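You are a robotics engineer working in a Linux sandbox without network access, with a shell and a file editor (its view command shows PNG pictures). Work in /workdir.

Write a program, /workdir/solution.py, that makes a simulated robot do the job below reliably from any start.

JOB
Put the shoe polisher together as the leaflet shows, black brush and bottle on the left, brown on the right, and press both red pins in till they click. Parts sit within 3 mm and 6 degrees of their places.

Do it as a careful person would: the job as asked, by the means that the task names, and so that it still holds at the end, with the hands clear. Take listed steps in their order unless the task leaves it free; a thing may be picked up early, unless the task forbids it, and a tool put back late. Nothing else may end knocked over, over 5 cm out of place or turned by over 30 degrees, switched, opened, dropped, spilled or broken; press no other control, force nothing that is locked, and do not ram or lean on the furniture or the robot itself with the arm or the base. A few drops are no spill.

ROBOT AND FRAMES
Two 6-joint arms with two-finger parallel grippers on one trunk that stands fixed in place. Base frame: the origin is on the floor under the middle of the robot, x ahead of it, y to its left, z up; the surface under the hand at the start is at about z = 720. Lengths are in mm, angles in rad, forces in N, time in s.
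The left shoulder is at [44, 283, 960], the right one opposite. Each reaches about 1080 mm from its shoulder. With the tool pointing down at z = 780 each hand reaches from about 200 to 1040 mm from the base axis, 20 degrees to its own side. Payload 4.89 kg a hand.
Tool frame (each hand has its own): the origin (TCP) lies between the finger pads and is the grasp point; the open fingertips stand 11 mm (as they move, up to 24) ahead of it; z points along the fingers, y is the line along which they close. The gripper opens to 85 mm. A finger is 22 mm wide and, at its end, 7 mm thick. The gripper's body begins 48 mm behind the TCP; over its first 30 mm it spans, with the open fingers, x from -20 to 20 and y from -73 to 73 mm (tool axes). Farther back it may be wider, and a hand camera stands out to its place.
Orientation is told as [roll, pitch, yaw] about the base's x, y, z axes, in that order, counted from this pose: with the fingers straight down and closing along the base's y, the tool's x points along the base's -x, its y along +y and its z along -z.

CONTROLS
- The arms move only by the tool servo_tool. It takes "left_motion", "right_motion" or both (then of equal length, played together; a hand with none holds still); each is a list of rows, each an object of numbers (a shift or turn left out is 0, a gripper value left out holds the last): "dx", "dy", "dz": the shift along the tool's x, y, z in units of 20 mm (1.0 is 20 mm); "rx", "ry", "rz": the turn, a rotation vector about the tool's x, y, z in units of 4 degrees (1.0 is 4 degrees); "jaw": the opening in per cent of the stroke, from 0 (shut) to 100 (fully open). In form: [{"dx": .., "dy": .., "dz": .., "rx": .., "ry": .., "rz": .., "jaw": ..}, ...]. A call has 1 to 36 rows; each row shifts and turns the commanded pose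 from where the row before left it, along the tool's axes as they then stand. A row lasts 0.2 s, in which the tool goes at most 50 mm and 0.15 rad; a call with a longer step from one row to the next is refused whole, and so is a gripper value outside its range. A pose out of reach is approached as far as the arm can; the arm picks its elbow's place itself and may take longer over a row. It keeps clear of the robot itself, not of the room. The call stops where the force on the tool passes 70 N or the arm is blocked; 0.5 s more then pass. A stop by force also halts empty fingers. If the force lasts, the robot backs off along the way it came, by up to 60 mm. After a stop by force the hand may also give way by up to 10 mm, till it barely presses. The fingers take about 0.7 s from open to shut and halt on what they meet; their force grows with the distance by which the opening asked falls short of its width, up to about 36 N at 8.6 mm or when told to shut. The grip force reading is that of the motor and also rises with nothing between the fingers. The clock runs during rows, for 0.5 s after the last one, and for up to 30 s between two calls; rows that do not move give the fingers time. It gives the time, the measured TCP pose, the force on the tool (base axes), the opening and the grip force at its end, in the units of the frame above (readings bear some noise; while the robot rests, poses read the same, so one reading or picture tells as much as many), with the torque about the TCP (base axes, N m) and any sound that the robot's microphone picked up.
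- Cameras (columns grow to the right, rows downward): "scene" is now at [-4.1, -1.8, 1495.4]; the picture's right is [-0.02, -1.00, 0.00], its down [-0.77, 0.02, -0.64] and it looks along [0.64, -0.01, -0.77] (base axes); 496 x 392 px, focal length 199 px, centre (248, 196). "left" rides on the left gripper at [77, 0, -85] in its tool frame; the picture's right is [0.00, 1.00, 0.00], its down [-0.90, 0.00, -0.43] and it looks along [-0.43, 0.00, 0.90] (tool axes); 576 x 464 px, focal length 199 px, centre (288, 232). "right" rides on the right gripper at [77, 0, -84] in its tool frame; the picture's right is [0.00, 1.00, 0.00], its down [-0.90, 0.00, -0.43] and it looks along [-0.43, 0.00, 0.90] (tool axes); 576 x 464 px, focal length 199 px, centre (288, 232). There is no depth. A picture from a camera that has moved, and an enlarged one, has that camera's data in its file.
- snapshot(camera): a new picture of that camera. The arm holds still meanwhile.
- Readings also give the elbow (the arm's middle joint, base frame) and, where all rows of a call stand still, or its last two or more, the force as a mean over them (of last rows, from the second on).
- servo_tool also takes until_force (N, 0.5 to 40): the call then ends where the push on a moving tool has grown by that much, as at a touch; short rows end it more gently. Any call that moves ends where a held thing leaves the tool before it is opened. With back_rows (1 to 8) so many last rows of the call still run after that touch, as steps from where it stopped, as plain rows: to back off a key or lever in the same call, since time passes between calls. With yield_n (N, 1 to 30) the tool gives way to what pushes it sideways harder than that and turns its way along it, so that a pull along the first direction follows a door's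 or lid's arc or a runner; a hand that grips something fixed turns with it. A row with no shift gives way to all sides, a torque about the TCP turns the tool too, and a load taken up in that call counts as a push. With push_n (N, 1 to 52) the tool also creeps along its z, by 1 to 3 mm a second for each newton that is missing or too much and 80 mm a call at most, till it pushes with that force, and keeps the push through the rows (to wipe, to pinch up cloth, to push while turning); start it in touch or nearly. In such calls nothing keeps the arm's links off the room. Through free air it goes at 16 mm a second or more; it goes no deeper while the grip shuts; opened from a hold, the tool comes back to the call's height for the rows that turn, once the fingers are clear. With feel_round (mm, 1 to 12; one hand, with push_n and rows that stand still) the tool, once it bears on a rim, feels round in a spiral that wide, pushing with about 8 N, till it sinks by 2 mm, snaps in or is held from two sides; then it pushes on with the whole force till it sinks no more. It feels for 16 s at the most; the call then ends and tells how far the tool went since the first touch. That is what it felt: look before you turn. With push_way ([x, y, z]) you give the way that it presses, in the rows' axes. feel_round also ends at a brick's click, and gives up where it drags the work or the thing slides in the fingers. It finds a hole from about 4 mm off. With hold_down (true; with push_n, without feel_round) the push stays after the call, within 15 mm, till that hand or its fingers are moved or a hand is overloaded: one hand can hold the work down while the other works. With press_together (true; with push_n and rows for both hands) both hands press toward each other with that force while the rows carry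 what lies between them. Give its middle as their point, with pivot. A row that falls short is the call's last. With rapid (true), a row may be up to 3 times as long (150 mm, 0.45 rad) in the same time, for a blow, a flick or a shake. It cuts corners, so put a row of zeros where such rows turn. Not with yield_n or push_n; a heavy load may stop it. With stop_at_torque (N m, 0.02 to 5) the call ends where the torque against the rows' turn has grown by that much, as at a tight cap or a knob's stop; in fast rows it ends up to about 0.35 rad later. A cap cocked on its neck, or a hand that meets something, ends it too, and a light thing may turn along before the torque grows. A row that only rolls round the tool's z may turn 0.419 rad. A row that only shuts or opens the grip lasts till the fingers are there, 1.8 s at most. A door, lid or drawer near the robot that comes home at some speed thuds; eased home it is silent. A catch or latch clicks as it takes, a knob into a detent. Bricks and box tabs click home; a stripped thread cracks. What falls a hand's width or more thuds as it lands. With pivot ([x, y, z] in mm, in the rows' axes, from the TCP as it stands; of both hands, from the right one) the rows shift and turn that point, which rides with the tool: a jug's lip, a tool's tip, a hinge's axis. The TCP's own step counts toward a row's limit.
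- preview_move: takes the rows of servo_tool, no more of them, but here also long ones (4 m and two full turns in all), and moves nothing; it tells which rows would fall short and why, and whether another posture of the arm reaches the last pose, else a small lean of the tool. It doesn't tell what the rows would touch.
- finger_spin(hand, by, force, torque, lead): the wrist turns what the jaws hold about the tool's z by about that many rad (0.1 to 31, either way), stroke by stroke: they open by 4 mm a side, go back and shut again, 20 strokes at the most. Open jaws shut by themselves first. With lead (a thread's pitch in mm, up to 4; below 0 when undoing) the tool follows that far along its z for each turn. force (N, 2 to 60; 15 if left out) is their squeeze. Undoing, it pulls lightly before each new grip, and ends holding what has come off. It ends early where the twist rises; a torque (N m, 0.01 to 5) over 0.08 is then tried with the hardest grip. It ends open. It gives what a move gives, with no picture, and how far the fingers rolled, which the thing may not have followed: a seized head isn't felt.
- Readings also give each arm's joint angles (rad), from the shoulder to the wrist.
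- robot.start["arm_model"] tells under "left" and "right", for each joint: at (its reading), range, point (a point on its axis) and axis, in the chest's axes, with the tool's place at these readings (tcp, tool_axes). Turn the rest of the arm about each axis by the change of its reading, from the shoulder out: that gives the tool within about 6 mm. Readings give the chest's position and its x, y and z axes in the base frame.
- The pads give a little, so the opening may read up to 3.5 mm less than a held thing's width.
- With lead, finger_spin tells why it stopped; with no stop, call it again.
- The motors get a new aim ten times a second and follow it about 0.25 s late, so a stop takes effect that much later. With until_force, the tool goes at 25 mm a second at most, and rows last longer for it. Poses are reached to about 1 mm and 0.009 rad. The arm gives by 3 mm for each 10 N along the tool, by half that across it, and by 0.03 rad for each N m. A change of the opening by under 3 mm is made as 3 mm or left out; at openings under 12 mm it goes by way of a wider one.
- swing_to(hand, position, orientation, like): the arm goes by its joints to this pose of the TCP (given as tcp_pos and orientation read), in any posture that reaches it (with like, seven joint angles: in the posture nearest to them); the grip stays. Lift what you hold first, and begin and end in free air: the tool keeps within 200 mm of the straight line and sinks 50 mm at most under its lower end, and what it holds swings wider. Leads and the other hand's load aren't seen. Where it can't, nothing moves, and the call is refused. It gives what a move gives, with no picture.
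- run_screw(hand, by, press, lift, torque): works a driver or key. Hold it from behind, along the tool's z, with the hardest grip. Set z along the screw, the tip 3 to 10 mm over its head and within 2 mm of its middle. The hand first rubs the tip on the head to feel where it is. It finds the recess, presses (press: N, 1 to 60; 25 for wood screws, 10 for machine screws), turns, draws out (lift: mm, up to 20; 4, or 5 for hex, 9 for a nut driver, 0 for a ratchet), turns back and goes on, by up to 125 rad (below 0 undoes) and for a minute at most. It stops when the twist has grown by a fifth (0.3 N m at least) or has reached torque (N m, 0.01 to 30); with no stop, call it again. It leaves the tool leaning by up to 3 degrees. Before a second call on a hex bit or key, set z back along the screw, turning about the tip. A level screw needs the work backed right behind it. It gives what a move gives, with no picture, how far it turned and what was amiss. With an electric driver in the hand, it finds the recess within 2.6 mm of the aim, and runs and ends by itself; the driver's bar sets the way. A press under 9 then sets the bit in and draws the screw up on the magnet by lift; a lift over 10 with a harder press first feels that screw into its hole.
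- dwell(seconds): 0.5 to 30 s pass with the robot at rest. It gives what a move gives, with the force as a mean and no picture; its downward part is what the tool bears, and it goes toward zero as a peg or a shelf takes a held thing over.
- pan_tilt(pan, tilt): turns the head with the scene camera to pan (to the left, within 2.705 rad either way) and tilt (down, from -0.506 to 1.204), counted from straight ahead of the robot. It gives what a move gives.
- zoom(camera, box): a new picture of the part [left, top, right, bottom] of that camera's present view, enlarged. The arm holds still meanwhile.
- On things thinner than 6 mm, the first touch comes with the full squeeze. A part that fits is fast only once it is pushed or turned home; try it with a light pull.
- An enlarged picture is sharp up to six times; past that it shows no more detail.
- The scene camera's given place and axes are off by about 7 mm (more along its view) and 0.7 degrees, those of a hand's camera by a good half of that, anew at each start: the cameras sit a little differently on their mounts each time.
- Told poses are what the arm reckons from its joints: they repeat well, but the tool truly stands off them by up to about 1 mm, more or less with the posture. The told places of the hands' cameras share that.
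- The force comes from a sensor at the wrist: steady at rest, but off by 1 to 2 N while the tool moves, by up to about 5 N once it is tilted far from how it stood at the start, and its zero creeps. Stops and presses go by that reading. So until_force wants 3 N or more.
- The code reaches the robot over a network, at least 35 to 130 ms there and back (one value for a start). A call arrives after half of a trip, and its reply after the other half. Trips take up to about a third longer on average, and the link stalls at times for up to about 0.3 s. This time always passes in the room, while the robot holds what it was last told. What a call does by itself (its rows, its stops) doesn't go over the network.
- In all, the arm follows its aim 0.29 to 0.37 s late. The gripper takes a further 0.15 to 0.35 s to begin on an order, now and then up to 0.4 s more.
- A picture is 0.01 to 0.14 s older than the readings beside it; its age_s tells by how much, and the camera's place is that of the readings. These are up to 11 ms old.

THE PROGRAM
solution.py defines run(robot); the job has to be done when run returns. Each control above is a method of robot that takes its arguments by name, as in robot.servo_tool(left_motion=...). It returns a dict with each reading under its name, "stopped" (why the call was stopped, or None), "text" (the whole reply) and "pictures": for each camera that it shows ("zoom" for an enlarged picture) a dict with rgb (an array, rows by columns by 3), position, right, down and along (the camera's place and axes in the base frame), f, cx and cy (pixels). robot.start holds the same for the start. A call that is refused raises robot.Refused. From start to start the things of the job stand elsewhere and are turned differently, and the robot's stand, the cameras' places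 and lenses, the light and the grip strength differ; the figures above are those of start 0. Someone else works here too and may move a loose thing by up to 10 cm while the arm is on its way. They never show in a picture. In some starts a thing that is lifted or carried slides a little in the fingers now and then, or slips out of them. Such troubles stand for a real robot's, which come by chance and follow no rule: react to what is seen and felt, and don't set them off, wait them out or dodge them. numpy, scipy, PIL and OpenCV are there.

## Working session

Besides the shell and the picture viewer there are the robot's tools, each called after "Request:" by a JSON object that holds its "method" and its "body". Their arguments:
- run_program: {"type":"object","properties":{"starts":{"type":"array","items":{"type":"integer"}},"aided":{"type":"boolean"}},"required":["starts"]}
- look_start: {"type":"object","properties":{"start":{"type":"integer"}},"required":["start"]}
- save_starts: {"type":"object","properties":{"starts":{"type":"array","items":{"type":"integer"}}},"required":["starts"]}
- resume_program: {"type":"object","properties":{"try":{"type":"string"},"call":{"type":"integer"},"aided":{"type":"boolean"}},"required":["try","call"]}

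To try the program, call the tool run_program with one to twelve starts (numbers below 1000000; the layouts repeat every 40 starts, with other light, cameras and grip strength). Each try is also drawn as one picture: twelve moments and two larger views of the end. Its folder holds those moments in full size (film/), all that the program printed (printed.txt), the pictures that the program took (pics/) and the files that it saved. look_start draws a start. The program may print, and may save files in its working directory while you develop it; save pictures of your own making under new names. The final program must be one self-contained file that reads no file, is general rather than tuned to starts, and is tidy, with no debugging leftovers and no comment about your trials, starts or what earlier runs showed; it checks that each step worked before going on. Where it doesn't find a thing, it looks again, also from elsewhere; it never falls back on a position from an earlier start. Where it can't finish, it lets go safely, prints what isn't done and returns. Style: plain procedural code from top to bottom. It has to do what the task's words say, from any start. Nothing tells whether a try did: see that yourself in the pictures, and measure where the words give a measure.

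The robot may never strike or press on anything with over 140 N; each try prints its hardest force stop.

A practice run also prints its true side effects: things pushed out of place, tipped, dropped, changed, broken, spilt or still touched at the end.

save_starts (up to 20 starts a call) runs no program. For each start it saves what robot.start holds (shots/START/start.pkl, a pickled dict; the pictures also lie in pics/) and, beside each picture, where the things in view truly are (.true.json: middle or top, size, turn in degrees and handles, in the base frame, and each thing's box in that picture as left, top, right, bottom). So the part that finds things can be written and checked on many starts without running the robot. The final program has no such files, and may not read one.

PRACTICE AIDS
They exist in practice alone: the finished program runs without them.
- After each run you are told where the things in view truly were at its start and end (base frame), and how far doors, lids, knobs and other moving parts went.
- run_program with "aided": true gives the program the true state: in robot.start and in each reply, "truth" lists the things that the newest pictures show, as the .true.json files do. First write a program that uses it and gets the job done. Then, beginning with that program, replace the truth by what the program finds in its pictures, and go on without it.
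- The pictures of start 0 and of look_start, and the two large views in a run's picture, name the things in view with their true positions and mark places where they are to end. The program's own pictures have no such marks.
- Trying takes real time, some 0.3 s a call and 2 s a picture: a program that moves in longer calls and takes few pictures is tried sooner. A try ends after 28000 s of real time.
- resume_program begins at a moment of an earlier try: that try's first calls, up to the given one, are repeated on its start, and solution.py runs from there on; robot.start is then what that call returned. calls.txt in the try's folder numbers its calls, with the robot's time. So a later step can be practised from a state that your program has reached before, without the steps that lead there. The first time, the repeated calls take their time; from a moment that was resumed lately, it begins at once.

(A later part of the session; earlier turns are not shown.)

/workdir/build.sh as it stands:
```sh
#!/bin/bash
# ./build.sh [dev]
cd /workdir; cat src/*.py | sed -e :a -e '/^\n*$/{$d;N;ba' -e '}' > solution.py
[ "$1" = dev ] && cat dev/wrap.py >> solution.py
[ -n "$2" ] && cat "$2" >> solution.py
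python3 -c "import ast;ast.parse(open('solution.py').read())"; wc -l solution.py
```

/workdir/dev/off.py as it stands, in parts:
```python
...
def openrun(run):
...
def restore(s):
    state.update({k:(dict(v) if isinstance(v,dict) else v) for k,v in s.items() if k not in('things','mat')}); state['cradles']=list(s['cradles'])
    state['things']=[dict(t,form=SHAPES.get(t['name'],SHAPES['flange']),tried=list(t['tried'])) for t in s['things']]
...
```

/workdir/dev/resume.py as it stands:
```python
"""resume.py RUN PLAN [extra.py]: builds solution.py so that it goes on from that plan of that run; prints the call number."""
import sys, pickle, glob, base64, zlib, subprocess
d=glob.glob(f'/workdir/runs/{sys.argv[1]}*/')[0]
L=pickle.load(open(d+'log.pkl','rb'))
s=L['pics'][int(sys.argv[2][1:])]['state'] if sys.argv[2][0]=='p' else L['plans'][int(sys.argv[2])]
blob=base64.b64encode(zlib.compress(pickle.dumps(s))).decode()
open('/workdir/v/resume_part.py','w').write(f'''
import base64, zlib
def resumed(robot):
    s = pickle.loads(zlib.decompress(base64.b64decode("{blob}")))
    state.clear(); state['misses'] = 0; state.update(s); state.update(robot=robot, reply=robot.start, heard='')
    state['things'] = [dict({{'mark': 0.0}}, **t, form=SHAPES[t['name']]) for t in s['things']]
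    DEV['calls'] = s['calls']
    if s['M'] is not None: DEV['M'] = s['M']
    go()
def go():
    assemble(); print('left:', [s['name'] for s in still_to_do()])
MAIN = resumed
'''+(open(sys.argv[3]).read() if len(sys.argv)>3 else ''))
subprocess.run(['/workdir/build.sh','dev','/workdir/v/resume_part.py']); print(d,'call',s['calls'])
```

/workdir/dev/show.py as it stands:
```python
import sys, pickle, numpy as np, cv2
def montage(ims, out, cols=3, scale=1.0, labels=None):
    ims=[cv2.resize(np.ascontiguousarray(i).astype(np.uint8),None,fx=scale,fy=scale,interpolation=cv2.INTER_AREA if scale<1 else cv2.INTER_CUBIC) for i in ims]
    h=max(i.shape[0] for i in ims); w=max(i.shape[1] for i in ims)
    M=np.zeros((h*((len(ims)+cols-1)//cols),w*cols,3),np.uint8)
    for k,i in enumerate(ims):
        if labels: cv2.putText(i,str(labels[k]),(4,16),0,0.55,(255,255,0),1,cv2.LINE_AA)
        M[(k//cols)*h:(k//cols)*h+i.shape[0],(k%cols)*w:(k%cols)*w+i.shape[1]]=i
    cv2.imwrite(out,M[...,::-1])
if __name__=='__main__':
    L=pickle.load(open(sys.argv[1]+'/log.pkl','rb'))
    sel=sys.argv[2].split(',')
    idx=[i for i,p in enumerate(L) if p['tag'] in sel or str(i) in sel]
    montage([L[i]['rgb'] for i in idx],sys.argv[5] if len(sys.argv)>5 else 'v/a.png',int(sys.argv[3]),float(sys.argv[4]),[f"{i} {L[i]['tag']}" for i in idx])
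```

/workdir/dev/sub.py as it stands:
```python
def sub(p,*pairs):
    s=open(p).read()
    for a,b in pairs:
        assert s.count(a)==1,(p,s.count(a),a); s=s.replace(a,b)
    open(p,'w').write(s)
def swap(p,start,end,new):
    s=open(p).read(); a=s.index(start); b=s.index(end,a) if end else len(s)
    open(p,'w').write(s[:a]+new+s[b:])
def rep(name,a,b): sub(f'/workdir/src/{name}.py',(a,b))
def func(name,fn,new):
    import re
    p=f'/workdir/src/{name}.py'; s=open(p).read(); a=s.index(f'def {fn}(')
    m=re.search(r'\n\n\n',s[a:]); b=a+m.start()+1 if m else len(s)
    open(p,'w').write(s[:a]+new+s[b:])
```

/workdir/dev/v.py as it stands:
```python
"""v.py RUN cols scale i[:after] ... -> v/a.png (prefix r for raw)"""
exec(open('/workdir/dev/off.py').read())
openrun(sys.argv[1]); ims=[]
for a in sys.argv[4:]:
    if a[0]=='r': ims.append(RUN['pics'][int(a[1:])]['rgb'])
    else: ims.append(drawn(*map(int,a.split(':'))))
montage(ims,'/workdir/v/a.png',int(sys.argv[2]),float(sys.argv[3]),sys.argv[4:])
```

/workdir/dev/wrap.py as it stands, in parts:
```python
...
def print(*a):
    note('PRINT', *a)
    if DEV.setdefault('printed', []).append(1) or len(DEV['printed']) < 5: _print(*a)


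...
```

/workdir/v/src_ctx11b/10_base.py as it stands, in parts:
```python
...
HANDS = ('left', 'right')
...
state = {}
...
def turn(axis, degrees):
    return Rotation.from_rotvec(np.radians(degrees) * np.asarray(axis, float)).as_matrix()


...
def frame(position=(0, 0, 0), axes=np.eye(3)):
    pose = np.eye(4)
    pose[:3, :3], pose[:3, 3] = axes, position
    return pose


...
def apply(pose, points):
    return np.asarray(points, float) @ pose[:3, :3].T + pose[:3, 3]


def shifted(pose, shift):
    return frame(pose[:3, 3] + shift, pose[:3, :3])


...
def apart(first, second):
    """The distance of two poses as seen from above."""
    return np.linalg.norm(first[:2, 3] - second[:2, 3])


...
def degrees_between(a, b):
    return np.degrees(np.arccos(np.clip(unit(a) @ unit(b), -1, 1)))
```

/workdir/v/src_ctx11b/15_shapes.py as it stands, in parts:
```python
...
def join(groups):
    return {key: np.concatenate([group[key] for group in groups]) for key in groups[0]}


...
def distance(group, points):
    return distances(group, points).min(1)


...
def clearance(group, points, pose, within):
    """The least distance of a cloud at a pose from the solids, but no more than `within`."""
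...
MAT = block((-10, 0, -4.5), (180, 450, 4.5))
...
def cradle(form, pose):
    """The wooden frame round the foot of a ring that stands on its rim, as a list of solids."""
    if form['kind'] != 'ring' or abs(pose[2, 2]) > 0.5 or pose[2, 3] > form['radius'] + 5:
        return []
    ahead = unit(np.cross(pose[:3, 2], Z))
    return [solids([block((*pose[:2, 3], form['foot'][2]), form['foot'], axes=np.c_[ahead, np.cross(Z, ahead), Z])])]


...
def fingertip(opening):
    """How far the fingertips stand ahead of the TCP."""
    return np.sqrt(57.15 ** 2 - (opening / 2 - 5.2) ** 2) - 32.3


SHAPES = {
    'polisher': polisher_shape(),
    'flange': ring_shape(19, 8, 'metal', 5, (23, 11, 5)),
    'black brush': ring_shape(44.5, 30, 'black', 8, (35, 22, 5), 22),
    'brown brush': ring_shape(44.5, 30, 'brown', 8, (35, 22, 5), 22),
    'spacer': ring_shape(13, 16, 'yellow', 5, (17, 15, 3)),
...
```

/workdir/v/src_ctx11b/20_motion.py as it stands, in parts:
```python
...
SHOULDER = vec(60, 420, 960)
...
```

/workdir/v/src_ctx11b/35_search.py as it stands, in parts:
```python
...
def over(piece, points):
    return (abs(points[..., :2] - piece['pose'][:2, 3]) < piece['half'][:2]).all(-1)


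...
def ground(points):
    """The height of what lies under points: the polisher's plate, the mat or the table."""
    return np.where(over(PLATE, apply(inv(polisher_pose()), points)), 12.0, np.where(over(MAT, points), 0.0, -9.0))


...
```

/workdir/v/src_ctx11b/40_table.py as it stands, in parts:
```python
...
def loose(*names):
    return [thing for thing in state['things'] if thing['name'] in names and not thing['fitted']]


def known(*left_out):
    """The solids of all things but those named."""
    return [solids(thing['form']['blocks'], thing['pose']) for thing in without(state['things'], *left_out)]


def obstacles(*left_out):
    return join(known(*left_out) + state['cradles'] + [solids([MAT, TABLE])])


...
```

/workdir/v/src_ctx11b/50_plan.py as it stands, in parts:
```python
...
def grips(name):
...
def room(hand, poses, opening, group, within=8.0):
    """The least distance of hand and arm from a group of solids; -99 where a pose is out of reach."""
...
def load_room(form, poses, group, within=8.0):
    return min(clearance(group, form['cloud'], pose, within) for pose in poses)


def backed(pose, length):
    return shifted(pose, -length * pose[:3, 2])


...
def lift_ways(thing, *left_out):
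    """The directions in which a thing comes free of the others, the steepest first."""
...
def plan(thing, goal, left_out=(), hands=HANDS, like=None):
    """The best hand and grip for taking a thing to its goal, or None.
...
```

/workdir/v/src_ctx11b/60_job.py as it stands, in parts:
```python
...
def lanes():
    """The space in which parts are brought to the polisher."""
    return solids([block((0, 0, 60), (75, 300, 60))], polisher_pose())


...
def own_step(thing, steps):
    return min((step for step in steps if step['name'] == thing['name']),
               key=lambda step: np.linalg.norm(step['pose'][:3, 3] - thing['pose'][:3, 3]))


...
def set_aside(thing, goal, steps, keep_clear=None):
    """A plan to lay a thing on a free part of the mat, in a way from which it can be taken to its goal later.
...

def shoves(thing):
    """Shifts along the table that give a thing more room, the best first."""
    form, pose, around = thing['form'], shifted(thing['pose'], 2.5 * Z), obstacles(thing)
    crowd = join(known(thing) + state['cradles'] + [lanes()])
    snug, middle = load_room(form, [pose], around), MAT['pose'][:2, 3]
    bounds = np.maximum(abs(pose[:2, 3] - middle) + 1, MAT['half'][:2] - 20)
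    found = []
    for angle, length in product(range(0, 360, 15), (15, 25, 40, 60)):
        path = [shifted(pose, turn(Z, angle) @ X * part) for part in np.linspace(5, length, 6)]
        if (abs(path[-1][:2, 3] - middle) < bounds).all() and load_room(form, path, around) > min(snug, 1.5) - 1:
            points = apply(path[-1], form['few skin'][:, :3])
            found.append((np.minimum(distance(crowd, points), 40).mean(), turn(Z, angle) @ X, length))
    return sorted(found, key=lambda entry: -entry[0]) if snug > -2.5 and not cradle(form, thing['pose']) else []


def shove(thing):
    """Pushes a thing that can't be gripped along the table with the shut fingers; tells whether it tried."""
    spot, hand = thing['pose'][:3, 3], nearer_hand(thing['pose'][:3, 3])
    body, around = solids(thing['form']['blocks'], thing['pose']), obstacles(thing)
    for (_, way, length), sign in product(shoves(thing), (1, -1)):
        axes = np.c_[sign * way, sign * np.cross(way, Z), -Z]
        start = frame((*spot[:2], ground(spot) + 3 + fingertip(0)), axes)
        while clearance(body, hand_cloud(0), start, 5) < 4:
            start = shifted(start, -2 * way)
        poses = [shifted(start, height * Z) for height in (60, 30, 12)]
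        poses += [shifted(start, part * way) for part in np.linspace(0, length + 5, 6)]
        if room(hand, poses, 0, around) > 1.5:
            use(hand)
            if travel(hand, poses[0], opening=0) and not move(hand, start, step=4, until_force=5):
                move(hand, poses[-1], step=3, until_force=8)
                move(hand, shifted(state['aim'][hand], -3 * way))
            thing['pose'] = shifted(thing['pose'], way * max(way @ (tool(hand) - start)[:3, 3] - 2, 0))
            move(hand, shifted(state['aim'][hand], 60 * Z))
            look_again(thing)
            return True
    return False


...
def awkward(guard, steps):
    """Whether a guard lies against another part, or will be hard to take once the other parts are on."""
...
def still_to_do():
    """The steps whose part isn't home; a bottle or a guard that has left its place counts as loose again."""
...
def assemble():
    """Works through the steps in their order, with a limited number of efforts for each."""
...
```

```bash
cd /workdir && for s in 37 36; do echo == $s; grep -E "NOTE|PLAN|PRINT|Error" runs/051_start$s/trace.txt | grep -v calib | cut -c1-170 | sed 's/array//g' | head -70; done
```

```text
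== 37
[  62  103.4] PLAN 0 1.3s ('flange', ([ -15.1, -290. ,   18. ])) ('right', 'cost 0.5 lean 0/0 to', ([  0., -78.,  66.]), 'grip', ([ 0. ,  0. , 18.3]), 52.8
[  91  192.7] PLAN 1 0.5s ('flange', ([-15.1, 290.1,  18.3])) ('left', 'cost 0.5 lean 1/0 to', ([ 0., 78., 66.]), 'grip', ([ 0. ,  0. , 18.3]), 52.86, 48.8
[ 119  249.5] PLAN 2 0.1s ('black brush', ([ 94.5, 334.8,  44.3])) ('left', 'cost 0.7 lean 2/0 to', ([ 0., 97., 66.]), 'grip', ([ 0.,  0., 45.]), 46, 37, '
[ 146  305.3] PLAN 3 0.1s ('brown brush', ([  95.1, -334.9,   43.7])) ('right', 'cost 0.7 lean 0/0 to', ([  0., -97.,  66.]), 'grip', ([ 0.,  0., 45.]), 46
[ 174  361.0] PLAN 4 3.2s ('spacer', ([-15.2, 389.3,  12.7])) ('left', 'cost 1.1 lean 4/7 to', ([  0., 120.,  66.]), 'grip', ([-8. ,  0. , 21.4]), 41.22, 3
[ 203  424.4] PLAN 5 3.2s ('spacer', ([ -15.1, -390.1,   12.1])) ('right', 'cost 1.1 lean 0/0 to', ([   0., -120.,   66.]), 'grip', ([-11. ,   0. ,  21.4])
[ 230  481.4] PLAN 6 0.1s ('buff', ([ 94.8, 401.9,  42.1])) ('left', 'cost 0.5 lean 0/0 to', ([  0., 139.,  66.]), 'grip', ([ 0. ,  0. , 40.6]), 38, 26.5, 
[ 256  532.0] PLAN 7 0.0s ('buff', ([  94.9, -402. ,   41.9])) ('right', 'cost 0.5 lean 0/0 to', ([   0., -139.,   66.]), 'grip', ([ 0. ,  0. , 40.6]), 38,
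[ 282  581.8] PLAN 8 3.9s ('flange', ([-15. , 340. ,  18.3])) ('left', 'cost 1.1 lean 7/7 to', ([  0., 154.,  66.]), 'grip', ([-11. ,   0. ,  20.3]), 52.86
[ 310  640.4] PLAN 9 4.3s ('flange', ([ -15.1, -340.2,   18.2])) ('right', 'cost 1.1 lean 6/7 to', ([   0., -154.,   66.]), 'grip', ([-11. ,   0. ,  20.3])
[ 325  678.7] NOTE polisher stands True
[ 337  698.1] PLAN 10 6.0s ('pin', ([-23.9, 432.7,   7.3])) ('left', 'cost 0.6 lean 2/0 to', ([-110.,  420.,   11.]), 'grip', ([ 0. ,  0. , 21.8]), 30, 26,
[ 360  747.3] PLAN 11 2.1s ('pin', ([-110.2,  419.3,    6.5])) ('left', 'cost 2.5 lean 44/48 to', ([  0. , 167.4,  89.8]), 'grip', ([ 8.5,  0. , 22.3]), 30
[ 396  831.0] PLAN 12 9.7s ('pin', ([-108.3, -319.9,    6.9])) ('right', 'cost 1.2 lean 0/0 to', ([-110., -420.,   11.]), 'grip', ([ 0. , 10. , 18.9]), 52,
[ 418  875.4] PLAN 13 1.7s ('pin', ([-110.6, -419.8,    7.1])) ('right', 'cost 2.5 lean 54/38 to', ([   0. , -167.4,   89.8]), 'grip', ([-8.5,  0. , 20.8])
[ 457  956.6] PLAN 14 0.1s ('black bottle', ([-137.9,  299.1,   38. ])) ('left', 'cost -0.1 lean 0/0 to', ([  0. ,  29. , 115.1]), 'grip', ([ 0. ,  0. , 19
[ 487 1017.1] PLAN 15 0.0s ('brown bottle', ([-124.8, -253.9,   37.7])) ('right', 'cost -0.1 lean 0/0 to', ([  0. , -29. , 115.1]), 'grip', ([ 0. ,  0. , 1
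[ 500 1038.9] NOTE look again brown bottle [-125.  -253.6   37.5] 0.00 transfer<carry_out<assemble
[ 508 1049.7] PLAN 16 0.0s ('brown bottle', ([-124.6, -254.1,   37.9])) ('right', 'cost -0.1 lean 0/0 to', ([  0. , -29. , 115.1]), 'grip', ([ 0. ,  0. , 1
[ 539 1111.8] PLAN 17 1.8s ('guard', ([  73. , -247.8,    6.2])) ('right', 'cost 0.7 lean 7/5 to', ([-140. , -240. ,    7.7]), 'grip', ([-64.3,   0. ,  24.
[ 561 1150.2] PLAN 18 0.3s ('guard', ([-140.5, -240.3,    6.8])) ('right', 'cost 1.8 lean 54/10 to', ([  38., -116.,   74.]), 'grip', ([23.4,  0. , 70.2]),
[ 593 1220.8] NOTE no plan 19 guard
[ 593 1220.8] NOTE look again guard [172.4  81.    6.8] 0.84 loosen<assemble<_run_code
[ 601 1238.3] NOTE no plan 20 guard
[ 601 1238.3] NOTE shove False ['guard'] loosen<assemble<_run_code
[ 601 1238.3] NOTE look again guard [171.9  79.8   6.3] 0.85 loosen<assemble<_run_code
[ 625 1278.3] NOTE polisher ([0.0, 0.0, 0.0], 0.0) -> ([0.3, -0.08, 0.0], 0.05) [] assemble<_run_code<_run_module_as_main
[ 629 1284.4] NOTE no plan 21 guard
[ 629 1284.4] NOTE shove False ['guard'] loosen<assemble<_run_code
[ 629 1284.4] NOTE look again guard [172.1  80.3   6.4] 0.83 loosen<assemble<_run_code
[ 634 1294.6] NOTE second_opinion 
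[ 634 1294.6] NOTE search 1
[ 662 1342.0] NOTE no plan 22 guard
[ 662 1342.0] NOTE shove False ['guard'] loosen<assemble<_run_code
[ 662 1342.0] NOTE look again guard [172.1  80.    6.2] 0.83 loosen<assemble<_run_code
[ 670 1361.1] NOTE no plan 23 guard
[ 670 1361.1] NOTE shove False ['guard'] loosen<assemble<_run_code
[ 670 1361.1] NOTE look again guard [172.   80.2   6.3] 0.85 loosen<assemble<_run_code
[ 678 1378.8] NOTE no plan 24 guard
[ 678 1378.8] NOTE shove False ['guard'] loosen<assemble<_run_code
[ 678 1378.8] NOTE look again guard [172.   80.6   6.5] 0.85 loosen<assemble<_run_code
[ 701 1417.6] NOTE polisher ([0.3, -0.08, 0.0], 0.05) -> ([0.33, -0.19, 0.0], 0.05) [] assemble<_run_code<_run_module_as_main
[ 705 1423.7] NOTE no plan 25 guard
[ 705 1423.7] NOTE shove False ['guard'] loosen<assemble<_run_code
[ 705 1423.7] NOTE look again guard [172.   80.5   6.7] 0.85 loosen<assemble<_run_code
[ 709 1432.8] NOTE second_opinion 
[ 709 1432.8] NOTE search 1
[ 733 1475.0] NOTE no plan 26 guard
[ 733 1475.0] NOTE shove False ['guard'] loosen<assemble<_run_code
[ 733 1475.0] NOTE look again guard [171.9  80.5   6.4] 0.84 loosen<assemble<_run_code
[ 741 1494.0] NOTE no plan 27 guard
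[ 741 1494.0] NOTE shove False ['guard'] loosen<assemble<_run_code
[ 741 1494.0] NOTE look again guard [172.   80.4   6.6] 0.85 loosen<assemble<_run_code
[ 750 1512.6] NOTE no plan 28 guard
[ 750 1512.6] NOTE shove False ['guard'] loosen<assemble<_run_code
[ 750 1512.6] NOTE look again guard [172.1  80.4   6.5] 0.83 loosen<assemble<_run_code
[ 773 1551.5] NOTE polisher ([0.33, -0.19, 0.0], 0.05) -> ([0.28, 0.05, 0.0], 0.1) [] assemble<_run_code<_run_module_as_main
[ 777 1557.5] NOTE no plan 29 guard
[ 777 1557.5] NOTE shove False ['guard'] loosen<assemble<_run_code
[ 777 1557.5] NOTE look again guard [171.8  80.2   6.6] 0.84 loosen<assemble<_run_code
[ 781 1566.6] NOTE second_opinion 
[ 781 1566.6] NOTE search 1
[ 807 1611.8] NOTE no plan 30 guard
[ 807 1611.8] NOTE shove False ['guard'] loosen<assemble<_run_code
[ 807 1611.8] NOTE look again guard [172.   80.3   6.7] 0.82 loosen<assemble<_run_code
[ 815 1631.1] NOTE no plan 31 guard
[ 815 1631.1] NOTE shove False ['guard'] loosen<assemble<_run_code
[ 815 1631.1] NOTE look again guard [171.9  80.2   6.3] 0.84 loosen<assemble<_run_code
[ 823 1648.9] NOTE no plan 32 guard
[ 823 1648.9] NOTE shove False ['guard'] loosen<assemble<_run_code
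== 36
[  59   98.2] PLAN 0 1.3s ('flange', ([-15. , 289.6,  18.5])) ('left', 'cost 0.5 lean 1/0 to', ([ 0., 78., 66.]), 'grip', ([ 0. ,  0. , 18.3]), 52.86, 48.8
[  89  186.8] PLAN 1 0.5s ('flange', ([ -15.2, -290.1,   18.2])) ('right', 'cost 0.5 lean 0/0 to', ([  0., -78.,  66.]), 'grip', ([ 0. ,  0. , 18.3]), 52.8
[ 115  239.7] PLAN 2 0.2s ('black brush', ([ 94.5, 334.6,  44.1])) ('left', 'cost 0.7 lean 2/0 to', ([ 0., 97., 66.]), 'grip', ([ 0.,  0., 45.]), 46, 37, '
[ 142  294.4] PLAN 3 2.0s ('guard', ([  77.5, -223.8,   14.9])) ('right', 'cost 0.9 lean 22/15 to', ([-140. , -180. ,    7.7]), 'grip', ([-64.3,   0. ,  13
[ 164  336.5] PLAN 4 0.5s ('brown bottle', ([ -47.8, -229.1,   37.9])) ('right', 'cost -0.1 lean 1/0 to', ([-155.,  -30.,   37.]), 'grip', ([ 0. ,  0. , 19
[ 186  371.6] PLAN 5 0.1s ('brown brush', ([  94.4, -334.1,   44.4])) ('right', 'cost 0.7 lean 4/0 to', ([  0., -97.,  66.]), 'grip', ([ 0.,  0., 45.]), 46
[ 212  423.5] PLAN 6 3.7s ('spacer', ([ -15.3, -389.5,   11.3])) ('right', 'cost 1.3 lean 4/0 to', ([   0., -120.,   66.]), 'grip', ([-11. ,   0. ,  21.4])
[ 238  483.5] PLAN 7 2.8s ('spacer', ([-15.2, 390. ,  12.5])) ('left', 'cost 1.0 lean 4/7 to', ([  0., 120.,  66.]), 'grip', ([-8. ,  0. , 21.4]), 41.22, 3
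[ 265  539.2] PLAN 8 0.1s ('buff', ([ 94.5, 401.6,  42.3])) ('left', 'cost 0.5 lean 0/0 to', ([  0., 139.,  66.]), 'grip', ([ 0. ,  0. , 40.6]), 38, 26.5, 
[ 298  603.0] PLAN 9 0.0s ('buff', ([  94.9, -402.2,   42. ])) ('right', 'cost 0.5 lean 0/0 to', ([   0., -139.,   66.]), 'grip', ([ 0. ,  0. , 40.6]), 38,
[ 325  653.0] PLAN 10 4.3s ('flange', ([-15.2, 340.2,  18.2])) ('left', 'cost 1.1 lean 5/7 to', ([  0., 154.,  66.]), 'grip', ([-11. ,   0. ,  20.3]), 52.8
[ 352  710.2] PLAN 11 4.0s ('flange', ([ -15.2, -340.4,   18.4])) ('right', 'cost 1.1 lean 5/7 to', ([   0., -154.,   66.]), 'grip', ([-11. ,   0. ,  18.3]
[ 378  764.8] PLAN 12 1.5s ('pin', ([-169.7,  291.7,    6.8])) ('left', 'cost 2.6 lean 48/48 to', ([  0. , 167.4,  89.8]), 'grip', ([-8.5,  0. , 21.5]), 30
[ 413  841.4] PLAN 13 1.3s ('pin', ([ -84.5, -372. ,    6.8])) ('right', 'cost 2.6 lean 47/48 to', ([   0. , -167.4,   89.8]), 'grip', ([-8.5,  0. , 21.5])
[ 448  914.3] PLAN 14 0.0s ('black bottle', ([-133.8,  172.2,   37.9])) ('left', 'cost -0.1 lean 0/0 to', ([  0. ,  29. , 115.1]), 'grip', ([ 0. ,  0. , 19
[ 479  973.7] PLAN 15 0.0s ('brown bottle', ([-154.9,  -30.5,   37.5])) ('right', 'cost -0.1 lean 0/0 to', ([  0. , -29. , 115.1]), 'grip', ([ 0. ,  0. , 1
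[ 516 1041.2] PLAN 16 0.2s ('guard', ([-140.1, -181.7,    6.7])) ('right', 'cost 1.8 lean 54/10 to', ([  38., -116.,   74.]), 'grip', ([23.4,  0. , 70.2]),
[ 547 1109.3] PLAN 17 4.2s ('guard', ([132., 241.,   3.])) ('left', 'cost 1.7 lean 0/5 to', ([-140. ,  240. ,    7.7]), 'grip', ([-65.1,   0. ,  22. ]), 76
[ 569 1150.2] PLAN 18 0.4s ('guard', ([-139.5,  239.6,    6. ])) ('left', 'cost 2.5 lean 55/10 to', ([ 38., 116.,  74.]), 'grip', ([-14.4,   0. ,  71.7]), 
[ 599 1214.2] NOTE memory 363 MB cpu 113
```

```bash
cd /workdir && cat > v/dbg.py <<'EOF'
exec(open('/workdir/dev/off.py').read())
R=openrun('051_start37')
for k in (0,20):
    restore(R['plans'][k]); me=max(loose('guard'),key=lambda t:t['pose'][1,3]); form=me['form']
    print(me['pose'].round(2)); print('lifts',len(lift_ways(me)), [ (t['name'],t['pose'][:3,3].round()) for t in state['things'] if t['name'] in('leaflet','stand')])
    j=plan(me,None); print(' pick',j and (j['cost'],j['hand'],degrees_between(j['pick'][:3,2],-Z),j['pick'][:3,2].round(2)))
    print(' snug', load_room(form,[shifted(me['pose'],2.5*Z)],obstacles(me)), len(shoves(me)), [(round(a,1),w[:2].round(1),l) for a,w,l in shoves(me)[:5]])
    steps=still_to_do(); goal=own_step(me,steps)
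    print('aside',set_aside(me,goal,steps) is not None, 'awkward',awkward(me,steps))
    around=obstacles(me); n=0;res=[]
    for g in grips('guard'):
        T=me['pose']@g['entry']; lean=degrees_between(T[:3,2],-Z)
        if lean<62:
            for h in HANDS:
                res.append((room(h,[T],g['width'],around),room(h,[backed(T,l) for l in (0,16,55)],g['width']+8,around),h,round(lean),T[:3,2].round(1),T[:3,3].round(),g['width']))
    res.sort(key=lambda r:-r[1]); print(len(res),sum(r[0]==-99 for r in res)); [print('  ',r) for r in res[:6]]
EOF
OMP_NUM_THREADS=1 timeout 500 python3 v/dbg.py; grep -m3 "confirm guard" runs/051_start37/trace.txt | cut -c1-120;  grep "confirm guard" runs/051_start37/trace.txt | tail -2 | cut -c1-180
```

```text
[[  0.24  -0.97   0.02 172.38]
 [  0.43   0.09  -0.9   81.02]
 [  0.87   0.22   0.44   6.77]
 [  0.     0.     0.     1.  ]]
lifts 17 [('leaflet', array([336., 104., 128.])), ('leaflet', array([ 346., -345.,  124.])), ('stand', array([145., 243.,   9.])), ('stand', array([ 145., -243.,    8.]))]
 pick None
 snug 1.7246989165453641 9 [(np.float64(40.0), array([0., 1.]), 15), (np.float64(40.0), array([-0.3,  1. ]), 15), (np.float64(40.0), array([-0.3, -1. ]), 15), (np.float64(40.0), array([-0., -1.]), 15), (np.float64(40.0), array([-0., -1.]), 25)]
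aside False awkward True
768 752
   (3.516322631121401, 4.406567248714687, 'right', 47, array([ 0.2,  0.7, -0.7]), array([165.,   9.,  27.]), 36)
   (3.516322631121401, 4.406567248714687, 'right', 47, array([ 0.2,  0.7, -0.7]), array([165.,   9.,  27.]), 36)
   (-4.377146886275479, -4.343218889607012, 'left', 36, array([ 0. , -0.6, -0.8]), array([176., 152.,  14.]), 60)
   (-4.377146886275479, -4.343218889607012, 'left', 36, array([ 0. , -0.6, -0.8]), array([176., 152.,  14.]), 60)
   (-4.488389577041316, -4.382553448395161, 'left', 50, array([ 0.1, -0.8, -0.6]), array([175., 154.,  11.]), 60)
   (-5.617145374268167, -5.617145374268167, 'left', 50, array([ 0.1, -0.8, -0.6]), array([175., 154.,  11.]), 60)
[[  0.25  -0.97   0.01 171.95]
 [  0.43   0.1   -0.9   79.81]
 [  0.87   0.22   0.44   6.32]
 [  0.     0.     0.     1.  ]]
lifts 17 [('leaflet', array([336., 104., 128.])), ('leaflet', array([ 346., -345.,  124.])), ('stand', array([145., 243.,   9.])), ('stand', array([ 145., -243.,    8.]))]
 pick None
 snug 1.0114606393287806 9 [(np.float64(40.0), array([0., 1.]), 15), (np.float64(40.0), array([-0.3,  1. ]), 15), (np.float64(40.0), array([-0.3, -1. ]), 15), (np.float64(40.0), array([0., 1.]), 25), (np.float64(40.0), array([-0., -1.]), 15)]
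aside False awkward True
780 762
   (-4.025307340037321, -4.148537785707651, 'left', 36, array([ 0. , -0.6, -0.8]), array([176., 151.,  14.]), 60)
   (-4.025307340037321, -4.148537785707651, 'left', 36, array([ 0. , -0.6, -0.8]), array([176., 151.,  14.]), 60)
   (-4.418508439661473, -4.257902137283853, 'left', 50, array([ 0.1, -0.8, -0.6]), array([176., 153.,  10.]), 60)
   (-6.029530802570036, -6.029530802570036, 'left', 50, array([ 0.1, -0.8, -0.6]), array([176., 153.,  10.]), 60)
   (np.float64(-19.64248403510871), np.float64(-19.64248403510871), 'right', 46, array([ 0.2,  0.7, -0.7]), array([165.,  12.,  31.]), 36)
   (np.float64(-19.64248403510871), np.float64(-19.64248403510871), 'right', 46, array([ 0.2,  0.7, -0.7]), array([165.,  12.,  31.]), 36)
[ 543 1120.8] confirm guard [188, 189] True mark 0.87 [  72.  -247.4    6.7] moved [-1.   0.4  0.5] axis [ 16. -88.  44.
[ 557 1145.6] confirm guard [190, 191] True mark 0.89 [-140.5 -240.3    6.8] moved [-0.5 -0.  -0.4] axis [ -1. -90.  44.
[ 565 1158.2] confirm guard [195, 196] True mark 0.86 [-140.6 -240.1    6.3] moved [-0.1  0.2 -0.5] axis [ -0. -91.  42.
[ 968 1919.1] confirm guard [427, 428] True mark 0.73 [172.   79.9   6.5] moved [-0.1 -0.3  0. ] axis [  1. -89.  45.] (truth-est [-0.   0.1  0.5] tilt 64)
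[ 976 1937.0] confirm guard [432, 433] True mark 0.74 [172.2  79.9   6.3] moved [ 0.2  0.  -0.2] axis [  1. -90.  44.] (truth-est [-0.2  0.1  0.7] tilt 64)
```

```bash
cd /workdir && grep -n -A6 -E "^def (over|ground)\(" src/35_search.py; cat > v/e.py <<'EOF'
exec(open('/workdir/dev/sub.py').read())
func('60_job', 'shoves', '''def shoves(thing):
    """Shifts along the table that give a thing more room or bring it within easy reach, the best first."""
    form, around, hull = thing['form'], obstacles(thing), apply(thing['pose'], thing['form']['hull'])
    below_mat = max(-hull[:, 2].min(), 0) * over(MAT, hull).any()
    pose, crowd = shifted(thing['pose'], (2.5 + below_mat) * Z), join(known(thing) + state['cradles'] + [lanes()])
    snug, middle = load_room(form, [pose], around), MAT['pose'][:2, 3]
    bounds = np.maximum(abs(pose[:2, 3] - middle) + 1, MAT['half'][:2] - 20)
    found = []
    for angle, length in product(range(0, 360, 15), (15, 25, 40, 60)):
        path = [shifted(pose, turn(Z, angle) @ X * part) for part in np.linspace(5, length, 6)]
        if (abs(path[-1][:2, 3] - middle) < bounds).all() and load_room(form, path, around) > min(snug, 1.5) - 1:
            space = np.minimum(distance(crowd, apply(path[-1], form['few skin'][:, :3])), 40).mean()
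            stretch = np.linalg.norm((state['base']['left'] @ path[-1])[:2, 3] * (1, np.sign(path[-1][1, 3])) - SHOULDER[:2])
            found.append((space - 0.3 * max(stretch - 880, 0), turn(Z, angle) @ X, length))
    return sorted(found, key=lambda entry: -entry[0]) if snug > -2.5 and not cradle(form, thing['pose']) else []
''')
rep('60_job', '''    for (_, way, length), sign in product(shoves(thing), (1, -1)):
        axes = np.c_[sign * way, sign * np.cross(way, Z), -Z]
        start = frame((*spot[:2], ground(spot) + 3 + fingertip(0)), axes)
''', '''    for (_, way, length), lean, sign in product(shoves(thing), (0, 20, 35), (1, -1)):
        axes = turn(Y, -lean) @ np.c_[sign * way, sign * np.cross(way, Z), -Z]
        start = backed(frame((*spot[:2], ground(spot + way * length) + 3 + lean / 5), axes), fingertip(0))
''')
EOF
python3 v/e.py; cat > dev/t_far.py <<'EOF'
"""t_far.py RUN PLAN COUNT seed: plans for a guard that lies as a tent at the far edge."""
exec(open('/workdir/dev/off.py').read())
run,k,count,seed=sys.argv[1:5]; R=openrun(run); rng=np.random.default_rng(int(seed))
def lean_of(p): return degrees_between(p[:3,2],-Z)
class Done(Exception): pass
def rest(x,y,yaw):
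    form=SHAPES['guard']; pose=frame((x,y,0),turn(Z,yaw))@form['rests'][0]; H=apply(pose,form['hull']); feet=H[H[:,2]<3]
    if feet[:,0].min()>170: return shifted(pose,-9*Z)
    if x<169: return pose
    for a in np.arange(0,25,0.5):
        P=frame((170,0,0),turn(Y,a))@frame((-170,0,0))@pose
        if apply(P,form['hull'])[:,2].min()<-8.6: break
    return P
def carry_out(thing,job):
    d=f"{job['hand'][0]}{job['cost']:.1f}/{lean_of(job['pick']):.0f}/{lean_of(job['put']):.0f}"+'a'*(job['grip']['entry'] is not job['grip']['pose'])
    if 'number' in job['goal']:
        thing['fitted']=job['goal']['number']; thing['pose']=job['goal']['final']
        if thing is me: out.append('OK '+d); raise Done
    else: out.append(f"[{thing['name'][:2]} {d}]"); thing['pose']=job['to']
    return True
def fake(hand,*T,**k): state['aim'][hand]=T[-1]
move=fake; travel=lambda hand,end,**k: fake(hand,end) or True; use=lambda h:None; tool=lambda h:state['aim'][h]
def look_again(t):
    if t is me and t['pose'] is not last[0]: t['pose']=last[0]=rest(*t['pose'][:2,3],yaw); out.append(f"lean{lean_of(min(state['aim'].values(),key=lambda T:apart(T,t['pose']))):.0f}")
    out.append(f"<{t['pose'][:2,3].round()}>")
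    if len(out)>11: raise Done
keep_watch=lambda:None; search=lambda l:None; measure_polisher=lambda:None; second_opinion=lambda n:None
bad=0
for n in range(int(count)):
    restore(R['plans'][int(k)]); me=loose('guard')[0]; form=me['form']; group=join(known(me)+state['cradles'])
    while True:
        x,y,yaw=rng.uniform(125,215),rng.uniform(-100,400),rng.uniform(0,360)
        if n==0: x,y,yaw=172,80,90
        pose=rest(x,y,yaw)
        if clearance(group,form['cloud'],pose,3)>0: break
    me['pose']=pose; last=[pose]; me['tried']=[]; out=[]; t=time.time()
    try: assemble()
    except Done: pass
    ok=bool(me['fitted']); bad+=not ok
    if not ok or len(out)>2 or '-v' in sys.argv: print(n,pose[:2,3].round(),'z',pose[:3,2].round(1),*out,f'{time.time()-t:.0f}s',flush=True)
print('failed',bad,'of',count)
EOF
export OMP_NUM_THREADS=1; (timeout 400 python3 dev/t_far.py 051_start37 20 30 0 > v/d2.txt 2>&1 & timeout 400 python3 dev/t_far.py 051_start37 20 30 1 > v/d3.txt 2>&1; wait); cut -c1-220 v/d2.txt v/d3.txt
```

```text
3:def over(piece, points):
4-    return (abs(points[..., :2] - piece['pose'][:2, 3]) < piece['half'][:2]).all(-1)
5-
6-
7-def polisher_pose():
8-    return state['things'][0]['pose'] if state['things'] else np.eye(4)
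9-
--
11:def ground(points):
12-    """The height of what lies under points: the polisher's plate, the mat or the table."""
13-    return np.where(over(PLATE, apply(inv(polisher_pose()), points)), 12.0, np.where(over(MAT, points), 0.0, -9.0))
14-
15-
16-def sharpness(view, point):
17-    """Pixels for each mm at a point, or 0 where the view doesn't hold it."""
0 [174.  80.] z [ 0.1 -0.9  0.4] <[174.  80.]> lean35 <[135.  70.]> [gu l1.0/25/25] OK l2.2/55/10 5s
6 [155. -25.] z [ 0.9 -0.3  0.4] <[155. -25.]> lean20 <[155. -85.]> [gu r3.2/26/25a] OK l2.1/55/10 13s
11 [211. 130.] z [0.  0.9 0.4] <[211. 130.]> lean35 <[199. 108.]> [gu l5.2/49/50a] OK l1.7/55/10 14s
14 [200. 140.] z [-0.  -0.9  0.4] <[200. 140.]> lean35 <[157.  98.]> [gu l3.1/13/10a] OK l1.7/55/10 8s
20 [177.  29.] z [ 0.  -0.9  0.4] <[177.  29.]> lean35 <[165.   8.]> [gu r2.3/45/45] OK l2.2/55/10 12s
28 [178. -97.] z [-0.   0.9  0.4] <[178. -97.]> lean20 <[158. -62.]> OK l2.1/55/10 3s
failed 0 of 30
0 [174.  80.] z [ 0.1 -0.9  0.4] <[174.  80.]> lean35 <[135.  70.]> [gu l1.0/25/25] OK l2.2/55/10 5s
2 [166. -33.] z [ 0.7 -0.5  0.4] <[166. -33.]> lean20 <[166.  27.]> lean20 <[158.  14.]> lean20 <[158. -46.]> [gu r4.1/29/25a] OK l2.1/55/10 16s
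5 [150. -20.] z [-0.9  0.2  0.4] <[150. -20.]> lean20 <[143. -44.]> <[143. -44.]> <[143. -44.]> <[143. -44.]> <[143. -44.]> <[143. -44.]> <[143. -44.]> <[143. -44.]> <[143. -44.]> <[143. -44.]> 14s
22 [202. -38.] z [0.1 0.9 0.4] <[202. -38.]> <[202. -38.]> <[202. -38.]> <[202. -38.]> <[202. -38.]> <[202. -38.]> <[202. -38.]> <[202. -38.]> <[202. -38.]> <[202. -38.]> <[202. -38.]> <[202. -38.]> 38s
27 [193. 121.] z [-0.2 -0.9  0.5] <[193. 121.]> lean35 <[151.  79.]> [gu l3.2/26/25a] OK l1.7/55/10 8s
28 [207. -92.] z [ 0.3 -0.9  0.4] <[207. -92.]> <[207. -92.]> <[207. -92.]> <[207. -92.]> <[207. -92.]> <[207. -92.]> <[207. -92.]> <[207. -92.]> <[207. -92.]> <[207. -92.]> <[207. -92.]> <[207. -92.]> 23s
failed 3 of 30
```

```bash
cd /workdir && cat > v/e.py <<'EOF'
exec(open('/workdir/dev/sub.py').read())
rep('60_job', """np.linalg.norm((state['base']['left'] @ path[-1])[:2, 3] * (1, np.sign(path[-1][1, 3])) - SHOULDER[:2])""",
 """np.linalg.norm(abs((state['base']['left'] @ path[-1])[:2, 3]) - SHOULDER[:2])""")
rep('60_job', "(0, 20, 35), (1, -1))", "(0, 20, 35, 50), (1, -1))")
EOF
python3 v/e.py; python3 dev/resume.py 051_start37 19
```

```text
2425 solution.py
/workdir/runs/051_start37/ call 589
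```

Request:
{"method": "resume_program", "body": {"try": "051_start37", "call": 589, "aided": true}}

```text
start 37: the program ran to its end; ended at 1574 s after 169 calls; force stops 0; side effects: none; picture: runs/052_start37/film.png
truly, at the start (base frame, mm): metal flange middle [785.0, 320.0, 747.0], turned 0.0 degrees; black brush wheel middle [895.0, 365.0, 772.0], turned 0.0 degrees; yellow spacer middle [785.0, 420.0, 742.0], turned 180.0 degrees; felt buff middle [895.0, 432.0, 771.0], turned 1.0 degrees; metal flange middle [785.0, 370.0, 747.0], turned 0.0 degrees; green splash guard middle [972.0, 110.0, 736.0], turned -6.0 degrees; black cream bottle middle [662.0, 329.0, 766.0], turned -154.0 degrees; metal flange middle [785.0, -260.0, 747.0], turned 0.0 degrees; brown brush wheel middle [895.0, -305.0, 772.0], turned -1.0 degrees; yellow spacer middle [785.0, -360.0, 742.0], turned 180.0 degrees; felt buff middle [895.0, -372.0, 771.0], turned 1.0 degrees; metal flange middle [785.0, -310.0, 747.0], turned 0.0 degrees; green splash guard middle [872.0, -218.0, 736.0], turned 10.0 degrees; brown cream bottle middle [675.0, -224.0, 766.0], turned 15.0 degrees; red locking pin middle [767.0, 464.0, 736.0], turned 83.0 degrees; red locking pin middle [701.0, -288.0, 736.0], turned -79.0 degrees
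truly, at the end (base frame, mm): metal flange middle [801.0, 108.0, 795.0], turned 0.0 degrees; black brush wheel middle [800.0, 127.0, 795.0], turned -180.0 degrees; yellow spacer middle [800.0, 150.0, 795.0], turned -180.0 degrees; felt buff middle [800.0, 169.0, 795.0], turned -180.0 degrees; metal flange middle [801.0, 184.0, 795.0], turned 0.0 degrees; green splash guard middle [836.0, 146.0, 803.0], turned -90.0 degrees; black cream bottle middle [801.0, 58.0, 844.0], turned -150.0 degrees; metal flange middle [800.0, -48.0, 795.0], turned -180.0 degrees; brown brush wheel middle [800.0, -67.0, 795.0], turned -180.0 degrees; yellow spacer middle [800.0, -90.0, 795.0], turned -180.0 degrees; felt buff middle [800.0, -110.0, 795.0], turned -180.0 degrees; metal flange middle [800.0, -125.0, 795.0], turned 0.0 degrees; green splash guard middle [836.0, -87.0, 803.0], turned -90.0 degrees; brown cream bottle middle [801.0, 1.0, 844.0], turned 3.0 degrees; red locking pin middle [800.0, 196.0, 799.0], turned 46.0 degrees; red locking pin middle [800.0, -137.0, 799.0], turned -133.0 degrees
left: []
```

```bash
cd /workdir && grep -E "NOTE|PLAN|PRINT|Error|shove|confirm" runs/052_start37/trace.txt | cut -c1-210 | sed 's/array//g' | head -50
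```

```text
[ 593 1220.6] NOTE no plan 0 guard
[ 593 1220.6] NOTE look again guard [172.4  81.    6.8] 0.84 loosen<assemble<go
[ 597 1229.8] confirm guard [3, 4] True mark 0.75 [172.   80.3   6.3] moved [-0.4 -0.7 -0.5] axis [  1. -90.  44.] (truth-est [ 0.  -0.3  0.7] tilt 64)
[ 601 1238.2] NOTE no plan 1 guard
[ 602 1248.1]   l travel<shove<loosen 29 rows jaw0  p [229.2  98.9  92. ] miss [-0.2 -0.6  1.8] F [-0.1, 1.1, -0.5] gap 0.0 
[ 603 1252.0]   l shove<loosen<assemble 16 rows  until=5 p [228.7  99.9  31.7] miss [-0.6  0.4  1.5] F [0.1, 1.1, 0.1] gap 0.0 
[ 604 1255.8]   l shove<loosen<assemble 15 rows  until=8 p [186.5  88.7  30. ] miss [ 0.7  0.9 -0.1] F [0.5, 0.6, -0.2] gap 0.0 
[ 605 1256.8]   l shove<loosen<assemble 1 rows   p [188.8  89.7  30.3] miss [-0.   0.8  0.2] F [0.1, 1.4, 1.0] gap 0.0 
[ 606 1257.9]   l shove<loosen<assemble 2 rows   p [189.  90.  90.] miss [ 0.1  0.8 -0.1] F [0.9, 1.6, -1.1] gap 0.0 
[ 606 1257.9] NOTE look again guard [133.6  70.1   6.3] 0.84 shove<loosen<assemble
[ 610 1265.1] confirm guard [8, 9] True mark 0.84 [126.2  87.6  13.1] moved [-7.5 17.5  6.8] axis [-40. -79.  46.] (truth-est [ 0.8 -0.6 -0.1] tilt 62)
[ 610 1265.1] NOTE shove True ['guard'] loosen<assemble<go
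[ 630 1293.2] NOTE polisher ([0.0, 0.0, 0.0], 0.0) -> ([0.31, -0.06, 0.0], 0.08) [] assemble<go<resumed
[ 634 1299.2] NOTE no plan 2 guard
[ 635 1307.7]   l travel<shove<loosen 25 rows jaw0  p [126.7 176.3  90. ] miss [0.6 0.7 2.4] F [0.5, -1.2, 0.2] gap 0.0 
[ 636 1308.9]   l travel<shove<loosen 2 rows   p [126.9 176.4  87.7] miss [0.8 0.8 0.1] F [-0.6, -1.1, -0.1] gap 0.0 
[ 637 1312.8]   l shove<loosen<assemble 16 rows  until=5 p [127.6 176.6  26.9] miss [ 1.4  1.  -0.7] F [0.3, -1.0, -0.4] gap 0.0 
[ 638 1314.9]   l shove<loosen<assemble 7 rows  until=8 p [126.5 155.8  27. ] miss [ 0.3  0.2 -0.6] F [0.3, -1.0, 0.6] gap 0.0 
[ 639 1315.9]   l shove<loosen<assemble 1 rows   p [126.8 158.6  27. ] miss [ 0.6  0.  -0.6] F [-0.7, -1.4, -0.1] gap 0.0 
[ 640 1317.0]   l shove<loosen<assemble 2 rows   p [126.4 158.9  87.1] miss [ 0.2  0.3 -0.4] F [0.9, -0.9, 0.3] gap 0.0 
[ 640 1317.0] NOTE look again guard [126.2  72.6  13.1] 0.86 shove<loosen<assemble
[ 644 1327.3] confirm guard [25, 26] True mark 0.82 [131.3  78.4  12.2] moved [ 5.1  5.8 -0.9] axis [-39. -79.  48.] (truth-est [ 0.7 -0.4 -0.2] tilt 62)
[ 644 1327.3] NOTE shove True ['guard'] loosen<assemble<go
[ 644 1327.3] NOTE second_opinion 
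[ 644 1327.3] NOTE search 1
[ 672 1373.6] NOTE no plan 3 guard
[ 673 1384.0]   l travel<shove<loosen 31 rows jaw0  p [162.4   8.3  90.2] miss [-0.5 -0.8  0.1] F [-0.1, 0.3, -0.3] gap 0.0 
[ 674 1387.9]   l shove<loosen<assemble 16 rows  until=5 p [163.    9.1  31. ] miss [ 0.1 -0.   0.9] F [-0.4, 0.2, 0.5] gap 0.0 
[ 675 1390.1]   l shove<loosen<assemble 7 rows  until=8 p [153.1  26.2  31.4] miss [ 0.2 -0.2  1.3] F [0.3, -0.9, 0.0] gap 0.0 
[ 676 1391.0]   l shove<loosen<assemble 1 rows   p [154.4  23.4  30.3] miss [ 0.  -0.4 -0.5] F [0.7, 0.5, -0.3] gap 0.0 
[ 677 1392.3]   l shove<loosen<assemble 2 rows   p [154.3  23.4  90.1] miss [-0.1 -0.4 -0.7] F [-0.3, 0.0, 0.2] gap 0.0 
[ 677 1392.3] NOTE look again guard [124.   91.   12.2] 0.90 shove<loosen<assemble
[ 681 1398.9] confirm guard [43, 44] True mark 0.84 [126.5  92.9  13. ] moved [2.5 1.8 0.8] axis [-41. -78.  47.] (truth-est [0.5 0.1 0. ] tilt 62)
[ 681 1398.9] NOTE shove True ['guard'] loosen<assemble<go
[ 685 1404.6] NOTE no plan 4 guard
[ 686 1413.3]   l travel<shove<loosen 24 rows jaw0  p [105.3 169.7  88.6] miss [-0.5 -0.5  1. ] F [-0.4, -1.5, 0.2] gap 0.0 
[ 687 1417.3]   l shove<loosen<assemble 16 rows  until=5 p [105.5 169.2  27.7] miss [-0.3 -0.9  0.1] F [0.2, -1.1, 0.4] gap 0.0 
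[ 688 1419.4]   l shove<loosen<assemble 7 rows  until=8 p [110.3 150.7  27.8] miss [-0.7 -0.1  0.2] F [0.2, 0.1, -0.3] gap 0.0 
[ 689 1420.4]   l shove<loosen<assemble 1 rows   p [109.8 154.1  27.9] miss [-0.3  0.4  0.3] F [0.2, -0.5, 0.0] gap 0.0 
[ 690 1421.5]   l shove<loosen<assemble 2 rows   p [109.6 154.1  87.4] miss [-0.4  0.4 -0.2] F [0.8, -0.9, 0.2] gap 0.0 
[ 690 1421.5] NOTE look again guard [130.2  78.9  13. ] 0.87 shove<loosen<assemble
[ 694 1432.5] confirm guard [48, 49] True mark 0.86 [132.4  87.7  11.1] moved [ 2.1  8.9 -1.9] axis [-46. -74.  49.] (truth-est [0.6 0.3 0.9] tilt 61)
[ 694 1432.5] NOTE shove True ['guard'] loosen<assemble<go
[ 698 1439.9] PLAN 5 14.0s ('guard', ([132.4,  87.7,  11.1])) ('left', 'cost 10.4 lean 15/10 to', ([-20. , 390. ,   7.7]), 'grip', ([-61.5,   0. ,  19.5]), 52, 48, 'askew')
[ 702 1462.0] confirm guard [53, 54] True mark 0.90 [132.6  88.3  11.5] moved [0.2 0.5 0.4] axis [-45. -74.  50.] (truth-est [ 0.4 -0.3  0.5] tilt 61)
[ 716 1488.5] confirm guard [55, 56] True mark 0.87 [-21.2 389.6   6.7] moved [-1.2 -0.5 -8.2] axis [-90.  -0.  43.] (truth-est [ 0.2 -0.6  0.3] tilt 65)
[ 720 1494.9] PLAN 6 0.2s ('guard', ([-21.2, 389.6,   6.7])) ('left', 'cost 1.7 lean 55/10 to', ([ 38.1, 116. ,  74. ]), 'grip', ([-23.4,   0. ,  70.2]), 52, 48, '')
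[ 724 1502.2] confirm guard [60, 61] True mark 0.86 [-20.1 389.    6.9] moved [ 1.1 -0.6  0.2] axis [-91.   0.  43.] (truth-est [-0.9 -0.   0.1] tilt 65)
[ 754 1568.5] confirm guard [66, 67] True mark 0.89 [ 36.  115.6  73.9] moved [-2.6 -0.2 -0.7] axis [ -4.  -0. 100.] (truth-est [-0.   0.4  0.1] tilt 3)
[ 758 1573.5] PRINT left: []
```

```bash
cd /workdir && python3 dev/v.py 052_start37 3 0.8 3 8 9 && cat > v/dbg.py <<'EOF'
exec(open('/workdir/dev/off.py').read())
R=openrun('052_start37')
for k in (1,2):
    restore(R['plans'][k]); me=max(loose('guard'),key=lambda t:t['pose'][1,3]); form=me['form']; P=me['pose']
    print(P.round(2)[:3]); print('lifts',len(lift_ways(me)),'low',apply(P,form['hull'])[:,2].min())
    yaw=np.degrees(np.arctan2(-P[1,2],-P[0,2]))
    t=time.time()
    for x in (110,130,150,168):
        row=[]
        for y in range(0,241,30):
            me['pose']=frame((x,y,0.5),turn(Z,yaw))@form['rests'][0]
            if load_room(form,[me['pose']],obstacles(me))<0: row.append('  x '); continue
            j=plan(me,None); row.append(f"{j['cost']:4.1f}" if j else '  - ')
        print(x,*row)
    print(time.time()-t)
EOF
OMP_NUM_THREADS=1 timeout 500 python3 v/dbg.py
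```

```text
[[  0.25  -0.97   0.01 171.95]
 [  0.43   0.1   -0.9   80.34]
 [  0.87   0.23   0.44   6.28]]
lifts 17 low -8.990867478287939
110   x    x    x    x    x    x    x    x    x 
130  1.9  1.6  0.7  0.7  0.6   x    x    x    x 
150  1.2  2.1  1.9  1.6  0.7   x    x    x    x 
168  2.5  2.3  2.1  2.1  1.9   x    x    x    x 
1.4870491027832031
[[  0.42  -0.82  -0.4  126.18]
 [  0.29   0.54  -0.79  87.58]
 [  0.86   0.22   0.46  13.08]]
lifts 9 low -3.2964688206759796
110   x    x    x    x    x    x    x    x    x 
130   x    x    x    x    x    x    x    x    x 
150   -    -    -   2.7  2.7   x    x    x   0.5
168  0.6  1.5  1.7  3.7  2.9   x    x    x   0.5
1.2269225120544434
```

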